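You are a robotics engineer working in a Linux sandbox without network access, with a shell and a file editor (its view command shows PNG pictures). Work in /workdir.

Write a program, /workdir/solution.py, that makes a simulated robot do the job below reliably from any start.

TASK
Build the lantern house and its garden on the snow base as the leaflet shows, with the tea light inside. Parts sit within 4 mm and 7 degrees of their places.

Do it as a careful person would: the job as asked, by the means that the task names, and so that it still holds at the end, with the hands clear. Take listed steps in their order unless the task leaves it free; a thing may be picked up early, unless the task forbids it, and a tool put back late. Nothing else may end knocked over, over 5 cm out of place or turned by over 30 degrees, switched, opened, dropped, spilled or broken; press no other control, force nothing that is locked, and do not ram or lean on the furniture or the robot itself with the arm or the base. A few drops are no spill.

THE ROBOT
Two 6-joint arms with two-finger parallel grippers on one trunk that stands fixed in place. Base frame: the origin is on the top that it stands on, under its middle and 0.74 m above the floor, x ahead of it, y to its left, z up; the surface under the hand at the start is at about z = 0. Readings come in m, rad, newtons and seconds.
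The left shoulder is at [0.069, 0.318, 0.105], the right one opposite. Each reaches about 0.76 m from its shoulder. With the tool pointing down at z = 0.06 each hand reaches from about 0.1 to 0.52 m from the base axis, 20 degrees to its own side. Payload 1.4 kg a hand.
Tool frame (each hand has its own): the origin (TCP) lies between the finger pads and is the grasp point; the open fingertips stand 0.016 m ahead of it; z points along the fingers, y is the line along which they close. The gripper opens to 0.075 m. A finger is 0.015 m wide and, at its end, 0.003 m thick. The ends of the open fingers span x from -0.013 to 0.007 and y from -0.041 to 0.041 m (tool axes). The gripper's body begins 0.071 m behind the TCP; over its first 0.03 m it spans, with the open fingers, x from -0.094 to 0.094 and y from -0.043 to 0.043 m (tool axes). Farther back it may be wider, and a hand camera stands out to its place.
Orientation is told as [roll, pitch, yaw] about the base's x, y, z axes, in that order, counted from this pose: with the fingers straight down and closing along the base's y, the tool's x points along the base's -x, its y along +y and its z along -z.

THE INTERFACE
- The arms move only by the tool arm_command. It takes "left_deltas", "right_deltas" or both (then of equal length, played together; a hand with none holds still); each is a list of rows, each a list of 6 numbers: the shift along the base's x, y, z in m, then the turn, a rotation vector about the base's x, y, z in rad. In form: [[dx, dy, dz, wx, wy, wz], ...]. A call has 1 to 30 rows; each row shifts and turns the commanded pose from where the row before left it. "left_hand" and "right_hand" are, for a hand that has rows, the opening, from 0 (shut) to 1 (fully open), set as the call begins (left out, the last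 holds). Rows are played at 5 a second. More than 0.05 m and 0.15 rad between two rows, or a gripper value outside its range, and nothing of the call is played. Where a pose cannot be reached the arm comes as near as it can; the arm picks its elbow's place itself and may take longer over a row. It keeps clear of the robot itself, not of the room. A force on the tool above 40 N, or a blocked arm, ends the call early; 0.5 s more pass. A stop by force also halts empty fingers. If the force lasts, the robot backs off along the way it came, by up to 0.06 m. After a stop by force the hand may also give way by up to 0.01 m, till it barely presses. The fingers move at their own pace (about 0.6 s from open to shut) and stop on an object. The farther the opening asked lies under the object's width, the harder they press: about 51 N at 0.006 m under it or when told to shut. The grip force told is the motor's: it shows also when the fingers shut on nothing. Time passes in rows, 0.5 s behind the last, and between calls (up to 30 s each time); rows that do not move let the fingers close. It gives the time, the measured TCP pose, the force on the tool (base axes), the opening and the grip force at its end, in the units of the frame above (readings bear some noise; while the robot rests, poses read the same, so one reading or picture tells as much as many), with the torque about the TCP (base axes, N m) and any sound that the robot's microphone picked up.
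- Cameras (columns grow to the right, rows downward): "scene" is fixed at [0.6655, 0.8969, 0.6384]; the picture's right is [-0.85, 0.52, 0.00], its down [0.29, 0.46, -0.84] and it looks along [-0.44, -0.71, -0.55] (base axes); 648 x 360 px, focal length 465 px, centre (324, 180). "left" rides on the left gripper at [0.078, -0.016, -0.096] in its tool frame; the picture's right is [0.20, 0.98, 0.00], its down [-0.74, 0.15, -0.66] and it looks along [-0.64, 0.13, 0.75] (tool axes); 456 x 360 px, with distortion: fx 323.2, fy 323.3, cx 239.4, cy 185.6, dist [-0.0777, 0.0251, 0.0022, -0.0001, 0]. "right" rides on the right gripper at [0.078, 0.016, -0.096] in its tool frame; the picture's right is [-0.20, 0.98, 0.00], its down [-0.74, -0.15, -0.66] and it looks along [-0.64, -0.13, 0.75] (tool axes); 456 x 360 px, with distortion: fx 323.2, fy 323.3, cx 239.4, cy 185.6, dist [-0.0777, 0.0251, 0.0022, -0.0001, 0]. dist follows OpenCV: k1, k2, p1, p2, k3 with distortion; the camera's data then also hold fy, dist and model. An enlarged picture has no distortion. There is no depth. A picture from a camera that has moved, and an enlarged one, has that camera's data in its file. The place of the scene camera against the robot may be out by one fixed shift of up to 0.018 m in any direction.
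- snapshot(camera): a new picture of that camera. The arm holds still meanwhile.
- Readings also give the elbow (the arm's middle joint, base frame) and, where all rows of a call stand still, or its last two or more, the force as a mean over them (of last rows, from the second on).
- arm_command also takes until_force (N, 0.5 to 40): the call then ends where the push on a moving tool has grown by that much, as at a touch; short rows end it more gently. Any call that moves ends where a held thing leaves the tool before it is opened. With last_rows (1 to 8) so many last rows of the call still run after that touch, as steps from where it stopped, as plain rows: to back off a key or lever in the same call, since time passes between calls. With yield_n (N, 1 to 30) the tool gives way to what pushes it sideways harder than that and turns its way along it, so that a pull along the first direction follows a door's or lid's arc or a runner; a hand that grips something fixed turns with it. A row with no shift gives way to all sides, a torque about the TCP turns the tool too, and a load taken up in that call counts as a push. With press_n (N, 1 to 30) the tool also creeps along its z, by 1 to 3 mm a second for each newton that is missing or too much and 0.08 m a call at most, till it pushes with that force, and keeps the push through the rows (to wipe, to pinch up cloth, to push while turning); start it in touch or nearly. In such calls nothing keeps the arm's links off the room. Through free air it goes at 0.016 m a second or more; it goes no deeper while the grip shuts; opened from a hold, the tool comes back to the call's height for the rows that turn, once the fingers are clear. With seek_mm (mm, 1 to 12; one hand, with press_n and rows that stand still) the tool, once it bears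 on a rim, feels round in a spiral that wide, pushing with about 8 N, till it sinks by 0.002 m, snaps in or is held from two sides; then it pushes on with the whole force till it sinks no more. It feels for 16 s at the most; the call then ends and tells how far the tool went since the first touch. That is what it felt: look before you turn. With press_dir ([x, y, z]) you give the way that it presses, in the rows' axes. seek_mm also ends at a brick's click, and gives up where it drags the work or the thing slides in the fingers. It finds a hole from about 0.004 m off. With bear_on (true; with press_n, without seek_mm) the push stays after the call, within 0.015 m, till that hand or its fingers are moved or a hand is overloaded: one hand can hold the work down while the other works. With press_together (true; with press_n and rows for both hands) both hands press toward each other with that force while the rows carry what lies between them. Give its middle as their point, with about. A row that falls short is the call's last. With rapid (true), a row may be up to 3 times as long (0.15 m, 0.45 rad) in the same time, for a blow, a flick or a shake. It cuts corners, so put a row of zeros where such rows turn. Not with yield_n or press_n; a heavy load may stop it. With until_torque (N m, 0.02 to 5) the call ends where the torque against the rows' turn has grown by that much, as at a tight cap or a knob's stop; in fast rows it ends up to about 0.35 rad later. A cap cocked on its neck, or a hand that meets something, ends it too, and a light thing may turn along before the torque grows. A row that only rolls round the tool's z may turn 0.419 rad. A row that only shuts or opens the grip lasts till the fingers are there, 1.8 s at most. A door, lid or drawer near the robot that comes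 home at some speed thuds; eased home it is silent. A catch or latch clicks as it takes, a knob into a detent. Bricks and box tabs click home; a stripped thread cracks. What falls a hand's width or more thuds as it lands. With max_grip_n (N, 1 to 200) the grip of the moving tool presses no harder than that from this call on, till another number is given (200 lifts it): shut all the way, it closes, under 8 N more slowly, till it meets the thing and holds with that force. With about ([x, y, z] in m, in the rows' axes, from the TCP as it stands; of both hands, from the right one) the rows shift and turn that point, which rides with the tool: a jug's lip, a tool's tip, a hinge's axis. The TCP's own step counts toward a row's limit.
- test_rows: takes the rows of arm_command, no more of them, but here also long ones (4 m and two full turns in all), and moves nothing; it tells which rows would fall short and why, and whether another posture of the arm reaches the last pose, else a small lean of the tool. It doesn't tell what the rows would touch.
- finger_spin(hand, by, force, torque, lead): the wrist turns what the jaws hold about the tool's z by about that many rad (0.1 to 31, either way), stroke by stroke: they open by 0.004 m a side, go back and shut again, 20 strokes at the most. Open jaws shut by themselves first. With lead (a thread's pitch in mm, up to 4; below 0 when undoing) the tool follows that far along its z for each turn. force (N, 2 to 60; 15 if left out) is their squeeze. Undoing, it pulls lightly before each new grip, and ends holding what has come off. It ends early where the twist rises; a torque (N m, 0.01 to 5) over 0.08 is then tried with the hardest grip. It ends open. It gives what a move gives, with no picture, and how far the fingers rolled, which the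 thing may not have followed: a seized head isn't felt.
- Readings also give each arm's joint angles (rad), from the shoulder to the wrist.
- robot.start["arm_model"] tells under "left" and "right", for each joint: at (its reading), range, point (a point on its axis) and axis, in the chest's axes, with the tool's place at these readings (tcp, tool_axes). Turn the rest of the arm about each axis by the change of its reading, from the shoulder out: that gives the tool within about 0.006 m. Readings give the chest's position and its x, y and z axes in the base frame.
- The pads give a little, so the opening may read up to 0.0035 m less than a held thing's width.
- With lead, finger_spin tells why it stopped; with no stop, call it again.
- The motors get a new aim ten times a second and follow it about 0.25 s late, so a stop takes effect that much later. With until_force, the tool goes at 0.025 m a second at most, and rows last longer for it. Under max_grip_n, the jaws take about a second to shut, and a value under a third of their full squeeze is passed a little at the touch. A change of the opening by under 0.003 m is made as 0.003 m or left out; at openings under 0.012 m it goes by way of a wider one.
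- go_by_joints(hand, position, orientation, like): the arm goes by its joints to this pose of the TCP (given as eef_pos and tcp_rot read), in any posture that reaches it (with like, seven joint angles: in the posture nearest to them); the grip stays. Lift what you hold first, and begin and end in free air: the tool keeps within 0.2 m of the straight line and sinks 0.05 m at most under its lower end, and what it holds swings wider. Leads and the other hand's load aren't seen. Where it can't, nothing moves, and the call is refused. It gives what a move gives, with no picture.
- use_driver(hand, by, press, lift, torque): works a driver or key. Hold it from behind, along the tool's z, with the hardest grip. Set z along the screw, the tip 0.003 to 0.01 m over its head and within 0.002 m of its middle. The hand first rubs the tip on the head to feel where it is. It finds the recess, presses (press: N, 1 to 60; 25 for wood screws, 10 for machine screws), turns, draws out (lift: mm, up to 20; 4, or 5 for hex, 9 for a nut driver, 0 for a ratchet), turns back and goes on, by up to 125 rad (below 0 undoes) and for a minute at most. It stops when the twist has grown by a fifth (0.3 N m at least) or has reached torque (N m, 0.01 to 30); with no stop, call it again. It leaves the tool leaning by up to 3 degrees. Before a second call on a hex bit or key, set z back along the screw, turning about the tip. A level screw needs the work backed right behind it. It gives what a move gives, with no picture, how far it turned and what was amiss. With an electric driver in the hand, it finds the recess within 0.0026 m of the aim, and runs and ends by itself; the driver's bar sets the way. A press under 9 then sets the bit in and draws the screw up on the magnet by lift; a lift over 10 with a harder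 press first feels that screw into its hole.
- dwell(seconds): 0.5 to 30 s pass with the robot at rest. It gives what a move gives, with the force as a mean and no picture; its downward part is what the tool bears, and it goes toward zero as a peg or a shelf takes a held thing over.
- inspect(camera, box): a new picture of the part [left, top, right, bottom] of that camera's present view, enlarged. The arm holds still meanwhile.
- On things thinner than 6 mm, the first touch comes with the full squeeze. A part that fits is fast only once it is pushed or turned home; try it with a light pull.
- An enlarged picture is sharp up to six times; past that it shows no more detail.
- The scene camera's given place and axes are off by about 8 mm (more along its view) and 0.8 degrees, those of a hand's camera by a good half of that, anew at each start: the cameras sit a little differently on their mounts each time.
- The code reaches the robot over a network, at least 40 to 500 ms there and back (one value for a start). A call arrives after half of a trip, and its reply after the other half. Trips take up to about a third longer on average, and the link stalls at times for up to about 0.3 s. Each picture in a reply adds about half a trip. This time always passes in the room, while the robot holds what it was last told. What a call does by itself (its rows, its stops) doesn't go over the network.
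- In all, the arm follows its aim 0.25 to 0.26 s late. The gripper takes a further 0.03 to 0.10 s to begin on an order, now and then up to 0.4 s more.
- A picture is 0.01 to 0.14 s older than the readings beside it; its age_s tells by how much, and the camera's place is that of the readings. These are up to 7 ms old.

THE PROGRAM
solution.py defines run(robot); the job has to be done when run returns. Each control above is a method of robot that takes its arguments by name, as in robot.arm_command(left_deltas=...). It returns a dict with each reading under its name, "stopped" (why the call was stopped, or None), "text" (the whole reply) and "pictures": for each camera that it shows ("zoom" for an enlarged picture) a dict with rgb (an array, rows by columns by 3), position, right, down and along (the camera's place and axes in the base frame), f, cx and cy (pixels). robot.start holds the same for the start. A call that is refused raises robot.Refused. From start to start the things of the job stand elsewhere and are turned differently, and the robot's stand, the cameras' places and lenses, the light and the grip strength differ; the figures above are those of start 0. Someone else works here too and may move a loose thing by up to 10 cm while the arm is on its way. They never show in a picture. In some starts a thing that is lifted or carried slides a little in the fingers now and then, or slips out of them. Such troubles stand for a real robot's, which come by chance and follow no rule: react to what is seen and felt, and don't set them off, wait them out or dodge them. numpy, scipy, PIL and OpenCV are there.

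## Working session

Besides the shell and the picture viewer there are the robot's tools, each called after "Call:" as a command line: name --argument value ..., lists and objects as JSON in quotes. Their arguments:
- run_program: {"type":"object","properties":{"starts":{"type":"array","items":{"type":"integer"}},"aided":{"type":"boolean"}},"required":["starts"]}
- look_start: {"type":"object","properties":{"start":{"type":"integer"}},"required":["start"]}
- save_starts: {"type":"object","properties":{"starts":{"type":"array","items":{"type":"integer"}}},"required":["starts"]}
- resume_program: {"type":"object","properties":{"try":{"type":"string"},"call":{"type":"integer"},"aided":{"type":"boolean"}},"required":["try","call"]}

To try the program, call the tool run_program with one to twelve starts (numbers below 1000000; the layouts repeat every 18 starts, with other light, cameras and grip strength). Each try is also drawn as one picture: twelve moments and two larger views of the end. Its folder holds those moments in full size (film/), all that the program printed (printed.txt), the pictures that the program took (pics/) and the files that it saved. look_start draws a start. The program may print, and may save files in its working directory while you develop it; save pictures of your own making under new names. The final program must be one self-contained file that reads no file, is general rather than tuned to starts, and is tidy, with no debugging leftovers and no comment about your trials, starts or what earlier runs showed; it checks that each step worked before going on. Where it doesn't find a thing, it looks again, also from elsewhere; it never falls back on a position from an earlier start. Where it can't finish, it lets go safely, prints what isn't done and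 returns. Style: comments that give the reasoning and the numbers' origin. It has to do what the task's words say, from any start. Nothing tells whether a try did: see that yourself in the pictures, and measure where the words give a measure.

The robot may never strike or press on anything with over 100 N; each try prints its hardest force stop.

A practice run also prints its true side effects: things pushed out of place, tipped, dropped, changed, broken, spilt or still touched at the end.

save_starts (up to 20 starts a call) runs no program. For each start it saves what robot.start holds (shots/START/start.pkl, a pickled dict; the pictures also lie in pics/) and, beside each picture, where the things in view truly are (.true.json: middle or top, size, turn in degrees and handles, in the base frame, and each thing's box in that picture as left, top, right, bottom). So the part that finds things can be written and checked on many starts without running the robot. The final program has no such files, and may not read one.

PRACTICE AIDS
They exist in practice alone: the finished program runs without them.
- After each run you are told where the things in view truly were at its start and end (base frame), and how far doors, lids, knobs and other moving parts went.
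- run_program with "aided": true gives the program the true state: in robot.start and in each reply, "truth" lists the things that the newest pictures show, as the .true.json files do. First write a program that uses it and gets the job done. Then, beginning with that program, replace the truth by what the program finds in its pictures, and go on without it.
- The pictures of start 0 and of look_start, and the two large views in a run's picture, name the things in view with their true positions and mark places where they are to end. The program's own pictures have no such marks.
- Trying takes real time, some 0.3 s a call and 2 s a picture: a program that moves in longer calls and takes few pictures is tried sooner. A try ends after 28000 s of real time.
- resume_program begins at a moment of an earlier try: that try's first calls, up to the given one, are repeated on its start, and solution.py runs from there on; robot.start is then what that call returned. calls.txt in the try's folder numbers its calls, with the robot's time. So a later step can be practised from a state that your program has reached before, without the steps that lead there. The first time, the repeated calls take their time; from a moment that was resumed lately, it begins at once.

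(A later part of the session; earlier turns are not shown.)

Call:
run_program --starts '[0,1,2,3,4,5,6,7,8]' --aided true

```text
start 0: the program ran to its end; ended at 138 s after 47 calls; force stops 0; side effects: none; picture: runs/010_start0/film.png
truly, at the start (base frame, m): snow base middle [0.28, 0.32, 0.01], turned 131.0 degrees; battery tea light middle [0.142, 0.146, 0.019], turned 175.0 degrees; red door gable middle [0.491, 0.376, 0.066], turned -129.0 degrees; white back gable middle [0.533, 0.341, 0.066], turned -129.0 degrees; side wall middle [0.406, 0.445, 0.043], turned -129.0 degrees; side wall middle [0.448, 0.411, 0.043], turned -129.0 degrees; picket fence middle [0.363, 0.48, 0.029], turned -129.0 degrees; grey roof middle [0.467, 0.18, 0.04], turned -132.0 degrees; orange chimney middle [0.033, 0.16, 0.021], turned -120.0 degrees; tall fir tree middle [0.245, -0.149, 0.055], turned 54.0 degrees; small fir tree middle [0.059, 0.104, 0.038], turned 54.0 degrees; wooden snowman middle [0.299, 0.042, 0.038], turned 123.0 degrees; star post middle [0.196, -0.056, 0.063], turned -133.0 degrees; black top hat middle [0.259, 0.14, 0.009], turned -68.0 degrees; garden block middle [0.22, -0.03, 0.008], turned -133.0 degrees; lantern house leaflet middle [0.556, -0.004, 0.133], turned -135.0 degrees
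truly, at the end (base frame, m): snow base middle [0.28, 0.32, 0.01], turned 131.0 degrees; battery tea light middle [0.142, 0.146, 0.019], turned 175.0 degrees; red door gable middle [0.491, 0.376, 0.066], turned -129.0 degrees; white back gable middle [0.533, 0.341, 0.066], turned -129.0 degrees; side wall middle [0.406, 0.445, 0.043], turned -129.0 degrees; side wall middle [0.448, 0.411, 0.043], turned -129.0 degrees; picket fence middle [0.363, 0.48, 0.029], turned -129.0 degrees; grey roof middle [0.467, 0.18, 0.04], turned -132.0 degrees; orange chimney middle [0.033, 0.16, 0.021], turned -120.0 degrees; tall fir tree middle [0.245, -0.149, 0.055], turned 54.0 degrees; small fir tree middle [0.059, 0.104, 0.038], turned 54.0 degrees; wooden snowman middle [0.299, 0.042, 0.038], turned 123.0 degrees; star post middle [0.196, -0.056, 0.063], turned -133.0 degrees; black top hat middle [0.259, 0.14, 0.009], turned -68.0 degrees
leaflet 0.6097972972972973 361 0.5202105692666785 [ 0.5685 -0.0061  0.0099] -134.8164475327619
14 18 [6, 5] [0.7 1.  2.  1.6 5.2 1.2 1.9 2.2 1.7 2.1 1.8 3.5 4.7] [0.2934 0.319  0.    ] cpu 11 t 138.3

start 1: the program ran to its end; ended at 170 s after 49 calls; force stops 0; side effects: none; picture: runs/010_start1/film.png
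truly, at the start (base frame, m): snow base middle [0.281, -0.147, 0.01], turned -85.0 degrees; battery tea light middle [0.246, -0.409, 0.019], turned 32.0 degrees; red door gable middle [0.338, 0.096, 0.066], turned -90.0 degrees; white back gable middle [0.393, 0.097, 0.066], turned -90.0 degrees; side wall middle [0.228, 0.096, 0.043], turned -90.0 degrees; side wall middle [0.283, 0.096, 0.043], turned -90.0 degrees; picket fence middle [0.173, 0.095, 0.029], turned -90.0 degrees; grey roof middle [0.455, -0.2, 0.04], turned 87.0 degrees; orange chimney middle [0.102, -0.104, 0.021], turned -180.0 degrees; tall fir tree middle [0.471, -0.489, 0.055], turned -111.0 degrees; small fir tree middle [0.2, -0.343, 0.038], turned 96.0 degrees; wooden snowman middle [0.292, -0.555, 0.038], turned -66.0 degrees; star post middle [0.422, -0.41, 0.063], turned -84.0 degrees; black top hat middle [0.188, -0.495, 0.009], turned 141.0 degrees; wall block middle [0.288, 0.096, 0.008], turned -90.0 degrees; garden block middle [0.419, -0.376, 0.008], turned -84.0 degrees
truly, at the end (base frame, m): snow base middle [0.281, -0.147, 0.01], turned -85.0 degrees; battery tea light middle [0.246, -0.409, 0.019], turned 32.0 degrees; red door gable middle [0.338, 0.096, 0.066], turned -90.0 degrees; white back gable middle [0.393, 0.097, 0.066], turned -90.0 degrees; side wall middle [0.228, 0.096, 0.043], turned -90.0 degrees; side wall middle [0.283, 0.096, 0.043], turned -90.0 degrees; picket fence middle [0.173, 0.095, 0.029], turned -90.0 degrees; grey roof middle [0.455, -0.2, 0.04], turned 87.0 degrees; orange chimney middle [0.102, -0.104, 0.021], turned -180.0 degrees; tall fir tree middle [0.471, -0.489, 0.055], turned -111.0 degrees; small fir tree middle [0.2, -0.343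, 0.038], turned 96.0 degrees; wooden snowman middle [0.292, -0.555, 0.038], turned -66.0 degrees; star post middle [0.422, -0.41, 0.063], turned -84.0 degrees; black top hat middle [0.188, -0.495, 0.009], turned 141.0 degrees
leaflet 0.6133828996282528 330 0.5380794579468056 [ 0.6382 -0.175   0.0119] -92.1675021024531
15 19 [6, 7] [1.  0.8 6.6 4.1 1.9 1.9 2.4 2.4 4.9 3.9 5.9 2.5 1.7 2.8 2. ] [ 0.284  -0.1531  0.    ] cpu 19 t 170.2

start 2: the program ran to its end; ended at 149 s after 46 calls; force stops 0; side effects: none; picture: runs/010_start2/film.png
truly, at the start (base frame, m): snow base middle [0.316, 0.303, 0.01], turned -41.0 degrees; battery tea light middle [0.136, 0.25, 0.019], turned 159.0 degrees; red door gable middle [0.508, 0.407, 0.066], turned -124.0 degrees; white back gable middle [0.553, 0.377, 0.066], turned -124.0 degrees; side wall middle [0.416, 0.469, 0.043], turned -124.0 degrees; side wall middle [0.462, 0.438, 0.043], turned -124.0 degrees; picket fence middle [0.371, 0.499, 0.029], turned -124.0 degrees; grey roof middle [0.431, 0.12, 0.04], turned -135.0 degrees; orange chimney middle [0.174, 0.202, 0.021], turned 3.0 degrees; tall fir tree middle [0.287, 0.078, 0.055], turned -62.0 degrees; small fir tree middle [-0.039, 0.102, 0.038], turned -55.0 degrees; wooden snowman middle [0.22, 0.16, 0.038], turned 156.0 degrees; star post middle [0.198, -0.031, 0.063], turned -134.0 degrees; black top hat middle [0.083, -0.051, 0.009], turned -85.0 degrees; garden block middle [0.223, -0.006, 0.008], turned -134.0 degrees; lantern house leaflet middle [0.55, -0.005, 0.133], turned -136.0 degrees
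truly, at the end (base frame, m): snow base middle [0.316, 0.303, 0.01], turned -41.0 degrees; battery tea light middle [0.136, 0.25, 0.019], turned 159.0 degrees; red door gable middle [0.508, 0.407, 0.066], turned -124.0 degrees; white back gable middle [0.553, 0.377, 0.066], turned -124.0 degrees; side wall middle [0.416, 0.469, 0.043], turned -124.0 degrees; side wall middle [0.462, 0.438, 0.043], turned -124.0 degrees; picket fence middle [0.371, 0.499, 0.029], turned -124.0 degrees; grey roof middle [0.431, 0.12, 0.04], turned -135.0 degrees; orange chimney middle [0.174, 0.202, 0.021], turned 3.0 degrees; tall fir tree middle [0.287, 0.078, 0.055], turned -62.0 degrees; small fir tree middle [-0.039, 0.102, 0.038], turned -55.0 degrees; wooden snowman middle [0.22, 0.16, 0.038], turned 156.0 degrees; star post middle [0.198, -0.031, 0.063], turned -134.0 degrees; black top hat middle [0.083, -0.051, 0.009], turned -85.0 degrees
leaflet 0.5380530973451327 304 0.49320080655559134 [ 0.5475 -0.0208  0.0144] -137.96629150773882
14 18 [8, 5] [1.1 1.1 1.9 1.2 1.4 2.6 2.  1.8 1.5 2.4 1.6 1.8 2.9 4.  2.5] [0.328  0.2977 0.    ] cpu 12 t 148.4

start 3: the program ran to its end; ended at 146 s after 45 calls; force stops 0; side effects: none; picture: runs/010_start3/film.png
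truly, at the start (base frame, m): snow base middle [0.3, 0.04, 0.01], turned -90.0 degrees; battery tea light middle [0.181, -0.19, 0.019], turned -163.0 degrees; red door gable middle [0.403, 0.297, 0.066], turned -74.0 degrees; white back gable middle [0.456, 0.312, 0.066], turned -74.0 degrees; side wall middle [0.297, 0.267, 0.043], turned -74.0 degrees; side wall middle [0.35, 0.282, 0.043], turned -74.0 degrees; picket fence middle [0.244, 0.252, 0.029], turned -74.0 degrees; grey roof middle [0.46, 0.059, 0.04], turned -95.0 degrees; orange chimney middle [0.156, -0.06, 0.021], turned -12.0 degrees; tall fir tree middle [0.387, -0.341, 0.055], turned 118.0 degrees; small fir tree middle [0.126, -0.01, 0.038], turned 64.0 degrees; wooden snowman middle [0.621, -0.156, 0.038], turned 52.0 degrees; star post middle [0.4, -0.201, 0.063], turned -89.0 degrees; black top hat middle [0.419, -0.278, 0.009], turned 1.0 degrees; wall block middle [0.355, 0.284, 0.008], turned -74.0 degrees; garden block middle [0.399, -0.166, 0.008], turned -89.0 degrees
truly, at the end (base frame, m): snow base middle [0.3, 0.04, 0.01], turned -90.0 degrees; battery tea light middle [0.181, -0.19, 0.019], turned -163.0 degrees; red door gable middle [0.403, 0.297, 0.066], turned -74.0 degrees; white back gable middle [0.456, 0.312, 0.066], turned -74.0 degrees; side wall middle [0.297, 0.267, 0.043], turned -74.0 degrees; side wall middle [0.35, 0.282, 0.043], turned -74.0 degrees; picket fence middle [0.244, 0.252, 0.029], turned -74.0 degrees; grey roof middle [0.46, 0.059, 0.04], turned -95.0 degrees; orange chimney middle [0.156, -0.06, 0.021], turned -12.0 degrees; tall fir tree middle [0.387, -0.341, 0.055], turned 118.0 degrees; small fir tree middle [0.126, -0.01, 0.038], turned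 64.0 degrees; wooden snowman middle [0.621, -0.156, 0.038], turned 52.0 degrees; star post middle [0.4, -0.201, 0.063], turned -89.0 degrees; black top hat middle [0.419, -0.278, 0.009], turned 1.0 degrees
leaflet 0.7614314115308151 383 0.552413837947525 [0.6301 0.1083 0.011 ] -91.66604707765725
14 18 [7, 7] [0.7 0.8 3.2 2.2 3.2 2.3 0.9 1.5 2.  2.4 2.7 3.9 1.7 1.2 2.8 2.1] [0.2988 0.0382 0.    ] cpu 13 t 145.9

start 4: the program ran to its end; ended at 149 s after 46 calls; force stops 0; side effects: none; picture: runs/010_start4/film.png
truly, at the start (base frame, m): snow base middle [0.305, -0.064, 0.01], turned -88.0 degrees; battery tea light middle [0.478, 0.017, 0.019], turned -135.0 degrees; red door gable middle [0.335, 0.221, 0.066], turned -64.0 degrees; white back gable middle [0.384, 0.245, 0.066], turned -64.0 degrees; side wall middle [0.237, 0.172, 0.043], turned -64.0 degrees; side wall middle [0.286, 0.196, 0.043], turned -64.0 degrees; picket fence middle [0.187, 0.147, 0.029], turned -64.0 degrees; grey roof middle [0.475, -0.115, 0.04], turned 95.0 degrees; orange chimney middle [0.371, -0.433, 0.021], turned 167.0 degrees; tall fir tree middle [0.443, -0.446, 0.055], turned -104.0 degrees; small fir tree middle [0.157, -0.072, 0.038], turned -39.0 degrees; wooden snowman middle [0.563, -0.322, 0.038], turned 106.0 degrees; star post middle [0.39, -0.31, 0.063], turned -90.0 degrees; black top hat middle [0.154, -0.4, 0.009], turned 152.0 degrees; wall block middle [0.29, 0.198, 0.008], turned -64.0 degrees; garden block middle [0.39, -0.275, 0.008], turned -90.0 degrees
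truly, at the end (base frame, m): snow base middle [0.305, -0.064, 0.01], turned -88.0 degrees; battery tea light middle [0.478, 0.017, 0.019], turned -135.0 degrees; side wall middle [0.237, 0.172, 0.043], turned -64.0 degrees; side wall middle [0.286, 0.196, 0.043], turned -64.0 degrees; picket fence middle [0.187, 0.147, 0.029], turned -64.0 degrees; grey roof middle [0.475, -0.115, 0.04], turned 95.0 degrees; orange chimney middle [0.371, -0.433, 0.021], turned 167.0 degrees; tall fir tree middle [0.443, -0.446, 0.055], turned -104.0 degrees; small fir tree middle [0.157, -0.072, 0.038], turned -39.0 degrees; wooden snowman middle [0.563, -0.322, 0.038], turned 106.0 degrees; star post middle [0.39, -0.31, 0.063], turned -90.0 degrees; black top hat middle [0.154, -0.4, 0.009], turned 152.0 degrees
leaflet 0.6132264529058116 306 0.5468434748011042 [ 0.6345 -0.0719  0.0106] -92.17272606036416
15 19 [7, 7] [1.  1.  2.8 1.9 3.5 3.5 2.  3.  2.7 2.8 2.3 3.  3.8 3.8 3.1 3.5] [ 0.3039 -0.0703  0.    ] cpu 13 t 149.1

start 5: the program ran to its end; ended at 136 s after 46 calls; force stops 0; side effects: none; picture: runs/010_start5/film.png
truly, at the start (base frame, m): snow base middle [0.332, 0.175, 0.01], turned -136.0 degrees; battery tea light middle [0.284, 0.317, 0.019], turned -143.0 degrees; red door gable middle [0.489, 0.354, 0.066], turned -155.0 degrees; white back gable middle [0.512, 0.304, 0.066], turned -155.0 degrees; side wall middle [0.442, 0.454, 0.043], turned -155.0 degrees; side wall middle [0.465, 0.404, 0.043], turned -155.0 degrees; picket fence middle [0.419, 0.504, 0.029], turned -155.0 degrees; grey roof middle [0.408, 0.014, 0.04], turned -135.0 degrees; orange chimney middle [0.217, 0.054, 0.021], turned 119.0 degrees; tall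 fir tree middle [0.26, -0.003, 0.055], turned 46.0 degrees; small fir tree middle [0.035, 0.127, 0.013], turned 173.0 degrees; wooden snowman middle [0.338, -0.199, 0.038], turned 34.0 degrees; star post middle [0.173, -0.108, 0.063], turned -127.0 degrees; black top hat middle [0.195, 0.222, 0.009], turned -151.0 degrees; garden block middle [0.194, -0.08, 0.008], turned -127.0 degrees; lantern house leaflet middle [0.58, -0.053, 0.133], turned -135.0 degrees
truly, at the end (base frame, m): snow base middle [0.332, 0.175, 0.01], turned -136.0 degrees; battery tea light middle [0.284, 0.317, 0.019], turned -143.0 degrees; red door gable middle [0.489, 0.354, 0.066], turned -155.0 degrees; white back gable middle [0.512, 0.304, 0.066], turned -155.0 degrees; side wall middle [0.442, 0.454, 0.043], turned -155.0 degrees; side wall middle [0.465, 0.404, 0.043], turned -155.0 degrees; picket fence middle [0.419, 0.504, 0.029], turned -155.0 degrees; grey roof middle [0.408, 0.014, 0.04], turned -135.0 degrees; orange chimney middle [0.217, 0.054, 0.021], turned 119.0 degrees; tall fir tree middle [0.26, -0.003, 0.055], turned 46.0 degrees; small fir tree middle [0.035, 0.127, 0.013], turned 173.0 degrees; wooden snowman middle [0.338, -0.199, 0.038], turned 34.0 degrees; star post middle [0.173, -0.108, 0.063], turned -127.0 degrees; black top hat middle [0.195, 0.222, 0.009], turned -151.0 degrees
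leaflet 0.7520215633423181 279 0.5135374055405059 [ 0.5715 -0.0383  0.0123] -133.81415656962068
14 18 [7, 5] [1.6 0.7 2.8 1.6 3.  1.6 1.7 1.6 2.5 1.9 1.4 1.3 2.6 2.9] [0.3202 0.1846 0.    ] cpu 11 t 135.8

start 6: the program ran to its end; ended at 166 s after 49 calls; force stops 0; side effects: none; picture: runs/010_start6/film.png
truly, at the start (base frame, m): snow base middle [0.279, 0.117, 0.01], turned -91.0 degrees; battery tea light middle [0.138, 0.247, 0.019], turned -178.0 degrees; red door gable middle [0.342, 0.396, 0.066], turned -91.0 degrees; white back gable middle [0.397, 0.394, 0.066], turned -91.0 degrees; side wall middle [0.233, 0.398, 0.043], turned -91.0 degrees; side wall middle [0.288, 0.397, 0.043], turned -91.0 degrees; picket fence middle [0.178, 0.399, 0.029], turned -91.0 degrees; grey roof middle [0.451, 0.242, 0.04], turned -81.0 degrees; orange chimney middle [0.089, 0.026, 0.021], turned 20.0 degrees; tall fir tree middle [0.42, 0.123, 0.055], turned -143.0 degrees; small fir tree middle [0.52, -0.101, 0.038], turned 85.0 degrees; wooden snowman middle [0.587, -0.114, 0.038], turned -43.0 degrees; star post middle [0.405, -0.13, 0.063], turned -90.0 degrees; black top hat middle [0.284, -0.221, 0.009], turned -53.0 degrees; garden block middle [0.405, -0.095, 0.008], turned -90.0 degrees; wall block middle [0.293, 0.397, 0.008], turned -91.0 degrees
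truly, at the end (base frame, m): snow base middle [0.279, 0.117, 0.01], turned -91.0 degrees; battery tea light middle [0.138, 0.247, 0.019], turned -178.0 degrees; red door gable middle [0.342, 0.396, 0.066], turned -91.0 degrees; white back gable middle [0.397, 0.394, 0.066], turned -91.0 degrees; side wall middle [0.233, 0.398, 0.043], turned -91.0 degrees; side wall middle [0.288, 0.397, 0.043], turned -91.0 degrees; picket fence middle [0.178, 0.399, 0.029], turned -91.0 degrees; grey roof middle [0.451, 0.242, 0.04], turned -81.0 degrees; orange chimney middle [0.089, 0.026, 0.021], turned 20.0 degrees; tall fir tree middle [0.42, 0.123, 0.055], turned -143.0 degrees; small fir tree middle [0.52, -0.101, 0.038], turned 85.0 degrees; wooden snowman middle [0.587, -0.114, 0.038], turned -43.0 degrees; star post middle [0.405, -0.13, 0.063], turned -90.0 degrees; black top hat middle [0.284, -0.221, 0.009], turned -53.0 degrees
leaflet 0.8299319727891157 366 0.5430340522513494 [0.6401 0.1463 0.0107] -89.14373655779428
15 19 [7, 6] [0.7 0.7 2.1 1.1 1.8 3.5 1.9 2.8 2.3 2.2 1.6 1.1 2.5 2.3 2. ] [0.2809 0.1177 0.    ] cpu 15 t 165.6

start 7: the program ran to its end; ended at 159 s after 48 calls; force stops 0; side effects: none; picture: runs/010_start7/film.png
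truly, at the start (base frame, m): snow base middle [0.299, -0.158, 0.01], turned -92.0 degrees; battery tea light middle [0.159, -0.383, 0.019], turned -102.0 degrees; red door gable middle [0.284, 0.118, 0.066], turned -77.0 degrees; white back gable middle [0.338, 0.131, 0.066], turned -77.0 degrees; side wall middle [0.177, 0.093, 0.043], turned -77.0 degrees; side wall middle [0.23, 0.106, 0.043], turned -77.0 degrees; picket fence middle [0.123, 0.08, 0.029], turned -77.0 degrees; grey roof middle [0.471, -0.179, 0.04], turned -95.0 degrees; orange chimney middle [0.132, -0.134, 0.021], turned -136.0 degrees; tall fir tree middle [0.34, -0.521, 0.055], turned -43.0 degrees; small fir tree middle [0.46, -0.297, 0.038], turned 120.0 degrees; wooden snowman middle [0.15, -0.275, 0.038], turned -144.0 degrees; star post middle [0.405, -0.43, 0.063], turned -90.0 degrees; black top hat middle [0.217, -0.343, 0.009], turned 11.0 degrees; garden block middle [0.405, -0.395, 0.008], turned -90.0 degrees; lantern house leaflet middle [0.645, -0.178, 0.133], turned -90.0 degrees
truly, at the end (base frame, m): snow base middle [0.299, -0.158, 0.01], turned -92.0 degrees; battery tea light middle [0.159, -0.383, 0.019], turned -102.0 degrees; red door gable middle [0.284, 0.118, 0.066], turned -77.0 degrees; white back gable middle [0.338, 0.131, 0.066], turned -77.0 degrees; side wall middle [0.177, 0.093, 0.043], turned -77.0 degrees; side wall middle [0.23, 0.106, 0.043], turned -77.0 degrees; picket fence middle [0.123, 0.08, 0.029], turned -77.0 degrees; grey roof middle [0.471, -0.179, 0.04], turned -95.0 degrees; orange chimney middle [0.132, -0.134, 0.021], turned -136.0 degrees; tall fir tree middle [0.34, -0.521, 0.055], turned -43.0 degrees; small fir tree middle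 [0.46, -0.297, 0.038], turned 120.0 degrees; wooden snowman middle [0.15, -0.275, 0.038], turned -144.0 degrees; star post middle [0.405, -0.43, 0.063], turned -90.0 degrees; black top hat middle [0.217, -0.343, 0.009], turned 11.0 degrees
leaflet 0.7842401500938087 418 0.5327258444863207 [ 0.6307 -0.1971  0.0122] -91.97787683566
14 18 [6, 7] [0.9 0.7 1.5 1.8 1.7 2.2 3.2 3.5 4.7 3.6 1.4 3.6 2.5 3.7 4.8] [ 0.2956 -0.1654  0.    ] cpu 14 t 159.0

start 8: the program ran to its end; ended at 159 s after 50 calls; force stops 0; side effects: none; picture: runs/010_start8/film.png
truly, at the start (base frame, m): snow base middle [0.306, -0.15, 0.01], turned -92.0 degrees; battery tea light middle [0.359, -0.516, 0.019], turned -133.0 degrees; red door gable middle [0.329, 0.096, 0.066], turned -96.0 degrees; white back gable middle [0.384, 0.09, 0.066], turned -96.0 degrees; side wall middle [0.22, 0.109, 0.043], turned -96.0 degrees; side wall middle [0.275, 0.102, 0.043], turned -96.0 degrees; picket fence middle [0.165, 0.115, 0.029], turned -96.0 degrees; grey roof middle [0.475, -0.15, 0.04], turned -85.0 degrees; orange chimney middle [0.444, -0.278, 0.021], turned -137.0 degrees; tall fir tree middle [0.246, -0.431, 0.055], turned -83.0 degrees; small fir tree middle [0.156, -0.112, 0.038], turned -89.0 degrees; wooden snowman middle [0.427, -0.556, 0.038], turned -46.0 degrees; star post middle [0.418, -0.443, 0.063], turned -94.0 degrees; black top hat middle [0.155, -0.222, 0.009], turned -4.0 degrees; wall block middle [0.28, 0.102, 0.008], turned -96.0 degrees; garden block middle [0.42, -0.408, 0.008], turned -94.0 degrees
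truly, at the end (base frame, m): snow base middle [0.306, -0.15, 0.01], turned -92.0 degrees; battery tea light middle [0.359, -0.516, 0.019], turned -133.0 degrees; red door gable middle [0.329, 0.096, 0.066], turned -96.0 degrees; side wall middle [0.22, 0.109, 0.043], turned -96.0 degrees; side wall middle [0.275, 0.102, 0.043], turned -96.0 degrees; picket fence middle [0.165, 0.115, 0.029], turned -96.0 degrees; grey roof middle [0.475, -0.15, 0.04], turned -85.0 degrees; orange chimney middle [0.444, -0.278, 0.021], turned -137.0 degrees; tall fir tree middle [0.246, -0.431, 0.055], turned -83.0 degrees; small fir tree middle [0.156, -0.112, 0.038], turned -89.0 degrees; wooden snowman middle [0.427, -0.556, 0.038], turned -46.0 degrees; star post middle [0.418, -0.443, 0.063], turned -94.0 degrees; black top hat middle [0.155, -0.222, 0.009], turned -4.0 degrees
leaflet 0.7809110629067245 360 0.49282494690429673 [ 0.6398 -0.1709  0.0116] -91.02762480874296
15 19 [6, 7] [0.8 0.9 2.7 1.6 4.2 2.3 2.7 1.6 4.1 5.8 3.2 3.8 2.7 2.8 6.9] [ 0.3057 -0.1487  0.    ] cpu 14 t 159.2
```

Call:
run_program --starts '[9,10,11,12,13,14,15,16,17]' --aided true

```text
start 9: the program ran to its end; ended at 137 s after 45 calls; force stops 0; side effects: none; picture: runs/011_start9/film.png
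truly, at the start (base frame, m): snow base middle [0.29, -0.037, 0.01], turned -86.0 degrees; battery tea light middle [0.284, -0.376, 0.019], turned -140.0 degrees; red door gable middle [0.376, 0.267, 0.066], turned -68.0 degrees; white back gable middle [0.433, 0.29, 0.066], turned -68.0 degrees; side wall middle [0.281, 0.228, 0.043], turned -68.0 degrees; side wall middle [0.331, 0.249, 0.043], turned -68.0 degrees; picket fence middle [0.23, 0.207, 0.029], turned -68.0 degrees; grey roof middle [0.468, 0.036, 0.04], turned -86.0 degrees; orange chimney middle [0.151, -0.056, 0.021], turned 29.0 degrees; tall fir tree middle [0.367, -0.378, 0.055], turned -175.0 degrees; small fir tree middle [0.442, -0.383, 0.038], turned -50.0 degrees; wooden snowman middle [0.144, -0.18, 0.038], turned 111.0 degrees; star post middle [0.408, -0.277, 0.063], turned -93.0 degrees; black top hat middle [0.213, -0.345, 0.009], turned -56.0 degrees; garden block middle [0.405, -0.245, 0.008], turned -90.0 degrees; wall block middle [0.336, 0.251, 0.008], turned -68.0 degrees
truly, at the end (base frame, m): snow base middle [0.29, -0.037, 0.01], turned -86.0 degrees; battery tea light middle [0.284, -0.376, 0.019], turned -140.0 degrees; red door gable middle [0.376, 0.267, 0.066], turned -68.0 degrees; white back gable middle [0.433, 0.29, 0.066], turned -68.0 degrees; side wall middle [0.281, 0.228, 0.043], turned -68.0 degrees; side wall middle [0.331, 0.249, 0.043], turned -68.0 degrees; picket fence middle [0.23, 0.207, 0.029], turned -68.0 degrees; grey roof middle [0.468, 0.036, 0.04], turned -86.0 degrees; orange chimney middle [0.151, -0.056, 0.021], turned 29.0 degrees; tall fir tree middle [0.367, -0.378, 0.055], turned -175.0 degrees; wooden snowman middle [0.144, -0.18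, 0.038], turned 111.0 degrees; black top hat middle [0.213, -0.345, 0.009], turned -56.0 degrees
leaflet 0.4838255977496484 344 0.5737880698518428 [ 0.6458 -0.0175  0.0106] -89.11442731119772
14 18 [7, 7] [0.6 1.2 2.8 1.8 2.7 2.8 4.1 5.6 5.3 5.2 3.9 3.  1.3 3.2 4.2 4.2] [ 0.3003 -0.0339  0.    ] cpu 13 t 137.1

start 10: the program ran to its end; ended at 136 s after 45 calls; force stops 0; side effects: none; picture: runs/011_start10/film.png
truly, at the start (base frame, m): snow base middle [0.299, -0.018, 0.01], turned -94.0 degrees; battery tea light middle [0.195, -0.236, 0.019], turned 167.0 degrees; red door gable middle [0.382, 0.261, 0.066], turned -104.0 degrees; white back gable middle [0.435, 0.248, 0.066], turned -104.0 degrees; side wall middle [0.275, 0.287, 0.043], turned -104.0 degrees; side wall middle [0.328, 0.274, 0.043], turned -104.0 degrees; picket fence middle [0.222, 0.3, 0.029], turned -104.0 degrees; grey roof middle [0.464, 0.029, 0.04], turned -88.0 degrees; orange chimney middle [0.261, -0.362, 0.021], turned -69.0 degrees; tall fir tree middle [0.466, -0.366, 0.055], turned 138.0 degrees; small fir tree middle [0.264, -0.205, 0.038], turned -158.0 degrees; wooden snowman middle [0.446, -0.104, 0.038], turned -169.0 degrees; star post middle [0.405, -0.279, 0.063], turned -90.0 degrees; black top hat middle [0.172, 0.076, 0.009], turned 140.0 degrees; garden block middle [0.405, -0.245, 0.008], turned -90.0 degrees; wall block middle [0.333, 0.273, 0.008], turned -104.0 degrees
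truly, at the end (base frame, m): snow base middle [0.299, -0.018, 0.01], turned -94.0 degrees; battery tea light middle [0.195, -0.236, 0.019], turned 167.0 degrees; red door gable middle [0.382, 0.261, 0.066], turned -104.0 degrees; white back gable middle [0.435, 0.248, 0.066], turned -104.0 degrees; side wall middle [0.275, 0.287, 0.043], turned -104.0 degrees; side wall middle [0.328, 0.274, 0.043], turned -104.0 degrees; picket fence middle [0.222, 0.3, 0.029], turned -104.0 degrees; grey roof middle [0.464, 0.029, 0.04], turned -88.0 degrees; orange chimney middle [0.261, -0.362, 0.021], turned -69.0 degrees; tall fir tree middle [0.466, -0.366, 0.055], turned 138.0 degrees; small fir tree middle [0.264, -0.205, 0.038], turned -158.0 degrees; star post middle [0.406, -0.284, 0.063], turned -90.0 degrees
leaflet 0.6198347107438017 375 0.578894699868714 [ 0.6446 -0.0246  0.0096] -92.04184942079466
14 18 [7, 7] [1.6 0.8 2.6 2.9 6.6 2.8 1.  2.1 1.6 2.4 2.  3.3 2.4 2.5 2.2 2.5] [ 0.3066 -0.023   0.    ] cpu 15 t 135.9

start 11: the program ran to its end; ended at 137 s after 45 calls; force stops 0; side effects: none; picture: runs/011_start11/film.png
truly, at the start (base frame, m): snow base middle [0.3, 0.341, 0.01], turned -38.0 degrees; battery tea light middle [0.093, 0.176, 0.019], turned -163.0 degrees; red door gable middle [0.578, 0.353, 0.066], turned -143.0 degrees; white back gable middle [0.611, 0.309, 0.066], turned -143.0 degrees; side wall middle [0.512, 0.441, 0.043], turned -143.0 degrees; side wall middle [0.545, 0.397, 0.043], turned -143.0 degrees; picket fence middle [0.479, 0.485, 0.029], turned -143.0 degrees; grey roof middle [0.362, 0.097, 0.04], turned -48.0 degrees; orange chimney middle [0.0, 0.18, 0.021], turned -46.0 degrees; tall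 fir tree middle [0.137, -0.114, 0.055], turned -33.0 degrees; small fir tree middle [0.215, 0.206, 0.038], turned -73.0 degrees; wooden snowman middle [0.183, -0.154, 0.016], turned -168.0 degrees; star post middle [0.192, -0.013, 0.063], turned -137.0 degrees; black top hat middle [0.095, -0.009, 0.009], turned -9.0 degrees; garden block middle [0.218, 0.011, 0.008], turned -137.0 degrees; lantern house leaflet middle [0.556, -0.004, 0.133], turned -135.0 degrees
truly, at the end (base frame, m): snow base middle [0.3, 0.341, 0.01], turned -38.0 degrees; battery tea light middle [0.093, 0.176, 0.019], turned -163.0 degrees; red door gable middle [0.578, 0.353, 0.066], turned -143.0 degrees; white back gable middle [0.611, 0.309, 0.066], turned -143.0 degrees; side wall middle [0.512, 0.441, 0.043], turned -143.0 degrees; side wall middle [0.545, 0.397, 0.043], turned -143.0 degrees; grey roof middle [0.362, 0.097, 0.04], turned -48.0 degrees; orange chimney middle [0.0, 0.18, 0.021], turned -46.0 degrees; tall fir tree middle [0.137, -0.114, 0.055], turned -33.0 degrees; small fir tree middle [0.215, 0.206, 0.038], turned -73.0 degrees; wooden snowman middle [0.183, -0.154, 0.016], turned -168.0 degrees; star post middle [0.192, -0.013, 0.063], turned -137.0 degrees; black top hat middle [0.095, -0.009, 0.009], turned -9.0 degrees
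leaflet 0.7619047619047619 208 0.4803211884591094 [ 0.5565 -0.0131  0.006 ] -135.10067868612649
14 18 [7, 4] [1.4 1.6 1.7 1.7 1.7 0.9 1.9 2.  2.  2.1 1.5 1.9 1.5] [0.3055 0.3399 0.    ] cpu 10 t 137.4

start 12: the program ran to its end; ended at 146 s after 46 calls; force stops 0; side effects: none; picture: runs/011_start12/film.png
truly, at the start (base frame, m): snow base middle [0.222, 0.124, 0.01], turned -167.0 degrees; battery tea light middle [0.423, -0.234, 0.019], turned 19.0 degrees; red door gable middle [0.38, 0.391, 0.066], turned -82.0 degrees; white back gable middle [0.434, 0.399, 0.066], turned -82.0 degrees; side wall middle [0.271, 0.376, 0.043], turned -82.0 degrees; side wall middle [0.325, 0.384, 0.043], turned -82.0 degrees; picket fence middle [0.216, 0.369, 0.029], turned -82.0 degrees; grey roof middle [0.462, 0.191, 0.04], turned -98.0 degrees; orange chimney middle [0.551, -0.214, 0.021], turned 63.0 degrees; tall fir tree middle [0.436, 0.025, 0.055], turned 55.0 degrees; small fir tree middle [0.317, -0.206, 0.038], turned 157.0 degrees; wooden snowman middle [0.213, -0.136, 0.038], turned -148.0 degrees; star post middle [0.401, -0.144, 0.063], turned -89.0 degrees; black top hat middle [0.197, -0.079, 0.009], turned -77.0 degrees; wall block middle [0.33, 0.384, 0.008], turned -82.0 degrees; garden block middle [0.401, -0.109, 0.008], turned -89.0 degrees
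truly, at the end (base frame, m): snow base middle [0.222, 0.124, 0.01], turned -167.0 degrees; battery tea light middle [0.423, -0.234, 0.019], turned 19.0 degrees; red door gable middle [0.38, 0.391, 0.066], turned -82.0 degrees; white back gable middle [0.434, 0.399, 0.066], turned -82.0 degrees; side wall middle [0.271, 0.376, 0.043], turned -82.0 degrees; side wall middle [0.325, 0.384, 0.043], turned -82.0 degrees; picket fence middle [0.216, 0.369, 0.029], turned -82.0 degrees; grey roof middle [0.462, 0.191, 0.04], turned -98.0 degrees; orange chimney middle [0.551, -0.214, 0.021], turned 63.0 degrees; tall fir tree middle [0.436, 0.025, 0.055], turned 55.0 degrees; small fir tree middle [0.317, -0.206, 0.038], turned 157.0 degrees; wooden snowman middle [0.213, -0.136, 0.038], turned -148.0 degrees; star post middle [0.401, -0.144, 0.063], turned -89.0 degrees; black top hat middle [0.197, -0.079, 0.009], turned -77.0 degrees
leaflet 0.42462311557788945 169 0.37633879492776023 [0.6344 0.2404 0.0053] -86.83799316345338
14 18 [7, 7] [1.  1.  2.6 1.2 3.5 3.6 2.3 2.8 4.4 3.  2.3 3.6 2.7 6.7 3.4 3.4] [0.2241 0.1288 0.    ] cpu 23 t 146.4

start 13: the program ran to its end; ended at 149 s after 47 calls; force stops 0; side effects: none; picture: runs/011_start13/film.png
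truly, at the start (base frame, m): snow base middle [0.298, 0.22, 0.01], turned -131.0 degrees; battery tea light middle [0.347, 0.064, 0.019], turned -99.0 degrees; red door gable middle [0.463, 0.387, 0.066], turned -135.0 degrees; white back gable middle [0.502, 0.348, 0.066], turned -135.0 degrees; side wall middle [0.385, 0.465, 0.043], turned -135.0 degrees; side wall middle [0.424, 0.426, 0.043], turned -135.0 degrees; picket fence middle [0.346, 0.504, 0.029], turned -135.0 degrees; grey roof middle [0.444, 0.13, 0.04], turned -133.0 degrees; orange chimney middle [0.146, 0.319, 0.021], turned -29.0 degrees; tall fir tree middle [0.125, -0.107, 0.055], turned -113.0 degrees; small fir tree middle [-0.042, 0.08, 0.038], turned -97.0 degrees; wooden snowman middle [0.231, -0.189, 0.038], turned -172.0 degrees; star post middle [0.187, -0.021, 0.063], turned -132.0 degrees; black top hat middle [0.324, -0.174, 0.009], turned -30.0 degrees; garden block middle [0.21, 0.005, 0.008], turned -132.0 degrees; wall block middle [0.428, 0.423, 0.008], turned -135.0 degrees
truly, at the end (base frame, m): snow base middle [0.298, 0.22, 0.01], turned -131.0 degrees; battery tea light middle [0.347, 0.064, 0.019], turned -99.0 degrees; red door gable middle [0.463, 0.387, 0.066], turned -135.0 degrees; white back gable middle [0.502, 0.348, 0.066], turned -135.0 degrees; side wall middle [0.385, 0.465, 0.043], turned -135.0 degrees; side wall middle [0.424, 0.426, 0.043], turned -135.0 degrees; picket fence middle [0.346, 0.504, 0.029], turned -135.0 degrees; grey roof middle [0.444, 0.13, 0.04], turned -133.0 degrees; orange chimney middle [0.146, 0.319, 0.021], turned -29.0 degrees; tall fir tree middle [0.125, -0.107, 0.055], turned -113.0 degrees; small fir tree middle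 [-0.042, 0.08, 0.038], turned -97.0 degrees; wooden snowman middle [0.231, -0.189, 0.038], turned -172.0 degrees; star post middle [0.187, -0.021, 0.063], turned -132.0 degrees; black top hat middle [0.324, -0.174, 0.009], turned -30.0 degrees
leaflet 0.65748031496063 334 0.5043227066955424 [ 0.5618 -0.01    0.0007] -135.70576499126463
14 18 [6, 5] [0.6 0.6 0.8 1.6 2.  2.9 1.  6.6 2.8 3.5 5.1 2.4 3. ] [0.3044 0.2124 0.    ] cpu 12 t 149.1

start 14: the program ran to its end; ended at 119 s after 45 calls; force stops 0; side effects: none; picture: runs/011_start14/film.png
truly, at the start (base frame, m): snow base middle [0.296, -0.161, 0.01], turned -88.0 degrees; battery tea light middle [0.227, -0.366, 0.019], turned 156.0 degrees; red door gable middle [0.419, 0.076, 0.066], turned -82.0 degrees; white back gable middle [0.473, 0.083, 0.066], turned -82.0 degrees; side wall middle [0.31, 0.06, 0.043], turned -82.0 degrees; side wall middle [0.365, 0.068, 0.043], turned -82.0 degrees; picket fence middle [0.256, 0.052, 0.029], turned -82.0 degrees; grey roof middle [0.467, -0.196, 0.04], turned -83.0 degrees; orange chimney middle [0.308, -0.326, 0.021], turned 127.0 degrees; tall fir tree middle [0.547, -0.5, 0.055], turned -92.0 degrees; wooden snowman middle [0.07, -0.483, 0.038], turned 32.0 degrees; star post middle [0.396, -0.458, 0.063], turned -77.0 degrees; black top hat middle [0.17, -0.161, 0.009], turned 142.0 degrees; garden block middle [0.389, -0.424, 0.008], turned -77.0 degrees; wall block middle [0.369, 0.068, 0.008], turned -82.0 degrees; lantern house leaflet middle [0.645, -0.162, 0.133], turned -90.0 degrees
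truly, at the end (base frame, m): snow base middle [0.296, -0.161, 0.01], turned -88.0 degrees; battery tea light middle [0.227, -0.366, 0.019], turned 156.0 degrees; red door gable middle [0.419, 0.076, 0.066], turned -82.0 degrees; white back gable middle [0.473, 0.083, 0.066], turned -82.0 degrees; side wall middle [0.31, 0.06, 0.043], turned -82.0 degrees; side wall middle [0.365, 0.068, 0.043], turned -82.0 degrees; picket fence middle [0.256, 0.052, 0.029], turned -82.0 degrees; grey roof middle [0.467, -0.196, 0.04], turned -83.0 degrees; orange chimney middle [0.308, -0.326, 0.021], turned 127.0 degrees; tall fir tree middle [0.547, -0.5, 0.055], turned -92.0 degrees; small fir tree middle [0.143, -0.369, 0.038], turned 53.0 degrees; star post middle [0.396, -0.458, 0.063], turned -77.0 degrees; black top hat middle [0.17, -0.161, 0.009], turned 142.0 degrees
leaflet 0.646484375 331 0.5515187212571241 [ 0.6355 -0.1792  0.0142] -91.06980446746637
14 18 [6, 7] [1.  1.  1.9 2.6 1.6 1.6 2.9 2.6 5.8 3.6 3.6 4.9 1.9 2.  1.8] [ 0.296  -0.1656  0.    ] cpu 12 t 119.0

start 15: the program ran to its end; ended at 132 s after 46 calls; force stops 0; side effects: none; picture: runs/011_start15/film.png
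truly, at the start (base frame, m): snow base middle [0.3, 0.04, 0.01], turned -90.0 degrees; battery tea light middle [0.135, -0.024, 0.019], turned 62.0 degrees; red door gable middle [0.405, 0.283, 0.066], turned -81.0 degrees; white back gable middle [0.459, 0.292, 0.066], turned -81.0 degrees; side wall middle [0.296, 0.265, 0.043], turned -81.0 degrees; side wall middle [0.35, 0.274, 0.043], turned -81.0 degrees; picket fence middle [0.242, 0.256, 0.029], turned -81.0 degrees; grey roof middle [0.471, 0.107, 0.04], turned -78.0 degrees; orange chimney middle [0.368, -0.279, 0.021], turned -77.0 degrees; tall fir tree middle [0.56, -0.249, 0.055], turned -25.0 degrees; small fir tree middle [0.164, -0.185, 0.038], turned 107.0 degrees; wooden snowman middle [0.361, -0.358, 0.038], turned -139.0 degrees; star post middle [0.4, -0.209, 0.063], turned -86.0 degrees; black top hat middle [0.245, -0.131, 0.009], turned 153.0 degrees; wall block middle [0.355, 0.274, 0.008], turned -81.0 degrees; garden block middle [0.398, -0.174, 0.008], turned -86.0 degrees
truly, at the end (base frame, m): snow base middle [0.3, 0.04, 0.01], turned -90.0 degrees; battery tea light middle [0.135, -0.024, 0.019], turned 62.0 degrees; red door gable middle [0.405, 0.283, 0.066], turned -81.0 degrees; white back gable middle [0.459, 0.292, 0.066], turned -81.0 degrees; side wall middle [0.296, 0.265, 0.043], turned -81.0 degrees; side wall middle [0.35, 0.274, 0.043], turned -81.0 degrees; picket fence middle [0.242, 0.256, 0.029], turned -81.0 degrees; grey roof middle [0.471, 0.107, 0.04], turned -78.0 degrees; orange chimney middle [0.368, -0.279, 0.021], turned -77.0 degrees; tall fir tree middle [0.56, -0.249, 0.055], turned -25.0 degrees; small fir tree middle [0.164, -0.185, 0.038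], turned 107.0 degrees; wooden snowman middle [0.361, -0.358, 0.038], turned -139.0 degrees; star post middle [0.4, -0.209, 0.063], turned -86.0 degrees; black top hat middle [0.245, -0.131, 0.009], turned 153.0 degrees
leaflet 0.6739495798319328 401 0.5840170572774532 [0.6444 0.0582 0.0114] -88.24303961456474
14 18 [7, 7] [1.3 1.1 3.2 1.6 2.6 1.3 3.  4.3 2.5 3.5 7.  3.1 2.4 2.4 3.5 1.9] [0.3092 0.0465 0.    ] cpu 14 t 132.2

start 16: the program ran to its end; ended at 141 s after 45 calls; force stops 0; side effects: none; picture: runs/011_start16/film.png
truly, at the start (base frame, m): snow base middle [0.3, 0.04, 0.01], turned -90.0 degrees; battery tea light middle [0.114, -0.012, 0.019], turned -19.0 degrees; red door gable middle [0.416, 0.335, 0.066], turned -68.0 degrees; white back gable middle [0.467, 0.356, 0.066], turned -68.0 degrees; side wall middle [0.314, 0.295, 0.043], turned -68.0 degrees; side wall middle [0.365, 0.315, 0.043], turned -68.0 degrees; grey roof middle [0.467, 0.016, 0.04], turned -86.0 degrees; tall fir tree middle [0.47, -0.311, 0.055], turned -45.0 degrees; small fir tree middle [0.215, -0.17, 0.038], turned -49.0 degrees; star post middle [0.405, -0.23, 0.063], turned -90.0 degrees; black top hat middle [0.384, -0.336, 0.009], turned -19.0 degrees; garden block middle [0.405, -0.195, 0.008], turned -90.0 degrees; wall block middle [0.37, 0.317, 0.008], turned -68.0 degrees; lantern house leaflet middle [0.645, 0.046, 0.133], turned -90.0 degrees
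truly, at the end (base frame, m): snow base middle [0.3, 0.04, 0.01], turned -90.0 degrees; battery tea light middle [0.114, -0.012, 0.019], turned -19.0 degrees; red door gable middle [0.416, 0.335, 0.066], turned -68.0 degrees; white back gable middle [0.467, 0.356, 0.066], turned -68.0 degrees; side wall middle [0.314, 0.295, 0.043], turned -68.0 degrees; side wall middle [0.365, 0.315, 0.043], turned -68.0 degrees; picket fence middle [0.263, 0.274, 0.029], turned -68.0 degrees; grey roof middle [0.467, 0.016, 0.04], turned -86.0 degrees; tall fir tree middle [0.47, -0.311, 0.055], turned -45.0 degrees; small fir tree middle [0.215, -0.17, 0.038], turned -49.0 degrees; wooden snowman middle [0.139, 0.122, 0.038], turned -59.0 degrees; star post middle [0.405, -0.23, 0.063], turned -90.0 degrees; black top hat middle [0.384, -0.336, 0.009], turned -19.0 degrees
leaflet 0.7772151898734178 307 0.5313991793866162 [0.6356 0.048  0.0111] -89.41904681091846
13 17 [6, 7] [0.8 1.2 2.  1.8 0.7 1.  1.5 2.6 2.4 2.  2.  1.9 1.9 0.8 0.8] [0.3008 0.0416 0.    ] cpu 11 t 140.6

start 17: the program ran to its end; ended at 144 s after 45 calls; force stops 0; side effects: none; picture: runs/011_start17/film.png
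truly, at the start (base frame, m): snow base middle [0.267, 0.064, 0.01], turned -83.0 degrees; battery tea light middle [0.097, -0.179, 0.019], turned 75.0 degrees; red door gable middle [0.424, 0.308, 0.066], turned -95.0 degrees; white back gable middle [0.479, 0.303, 0.066], turned -95.0 degrees; side wall middle [0.315, 0.317, 0.043], turned -95.0 degrees; side wall middle [0.37, 0.312, 0.043], turned -95.0 degrees; picket fence middle [0.26, 0.321, 0.029], turned -95.0 degrees; grey roof middle [0.448, 0.054, 0.04], turned -80.0 degrees; orange chimney middle [0.08, -0.112, 0.021], turned -98.0 degrees; tall fir tree middle [0.262, -0.325, 0.055], turned -40.0 degrees; small fir tree middle [0.43, -0.129, 0.038], turned -154.0 degrees; wooden snowman middle [0.541, -0.319, 0.038], turned -167.0 degrees; star post middle [0.355, -0.234, 0.063], turned -90.0 degrees; black top hat middle [0.41, -0.324, 0.009], turned 158.0 degrees; wall block middle [0.374, 0.312, 0.008], turned -95.0 degrees; garden block middle [0.355, -0.199, 0.008], turned -90.0 degrees
truly, at the end (base frame, m): snow base middle [0.267, 0.064, 0.01], turned -83.0 degrees; battery tea light middle [0.097, -0.179, 0.019], turned 75.0 degrees; red door gable middle [0.424, 0.308, 0.066], turned -95.0 degrees; white back gable middle [0.479, 0.303, 0.066], turned -95.0 degrees; side wall middle [0.315, 0.317, 0.043], turned -95.0 degrees; side wall middle [0.37, 0.312, 0.043], turned -95.0 degrees; picket fence middle [0.26, 0.321, 0.029], turned -95.0 degrees; grey roof middle [0.448, 0.054, 0.04], turned -80.0 degrees; orange chimney middle [0.08, -0.112, 0.021], turned -98.0 degrees; tall fir tree middle [0.262, -0.325, 0.055], turned -40.0 degrees; small fir tree middle [0.43, -0.129,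 0.038], turned -154.0 degrees; wooden snowman middle [0.541, -0.319, 0.038], turned -167.0 degrees; star post middle [0.355, -0.234, 0.063], turned -90.0 degrees; black top hat middle [0.41, -0.324, 0.009], turned 158.0 degrees
leaflet 0.7537473233404711 352 0.6156639479151813 [0.6318 0.0424 0.0119] -89.02686817870614
14 18 [7, 7] [1.1 1.4 3.8 2.1 2.6 2.7 1.2 2.2 2.  5.7 2.8 1.8 1.3 3.3 2.  2.5] [0.2664 0.0652 0.    ] cpu 13 t 143.9
```

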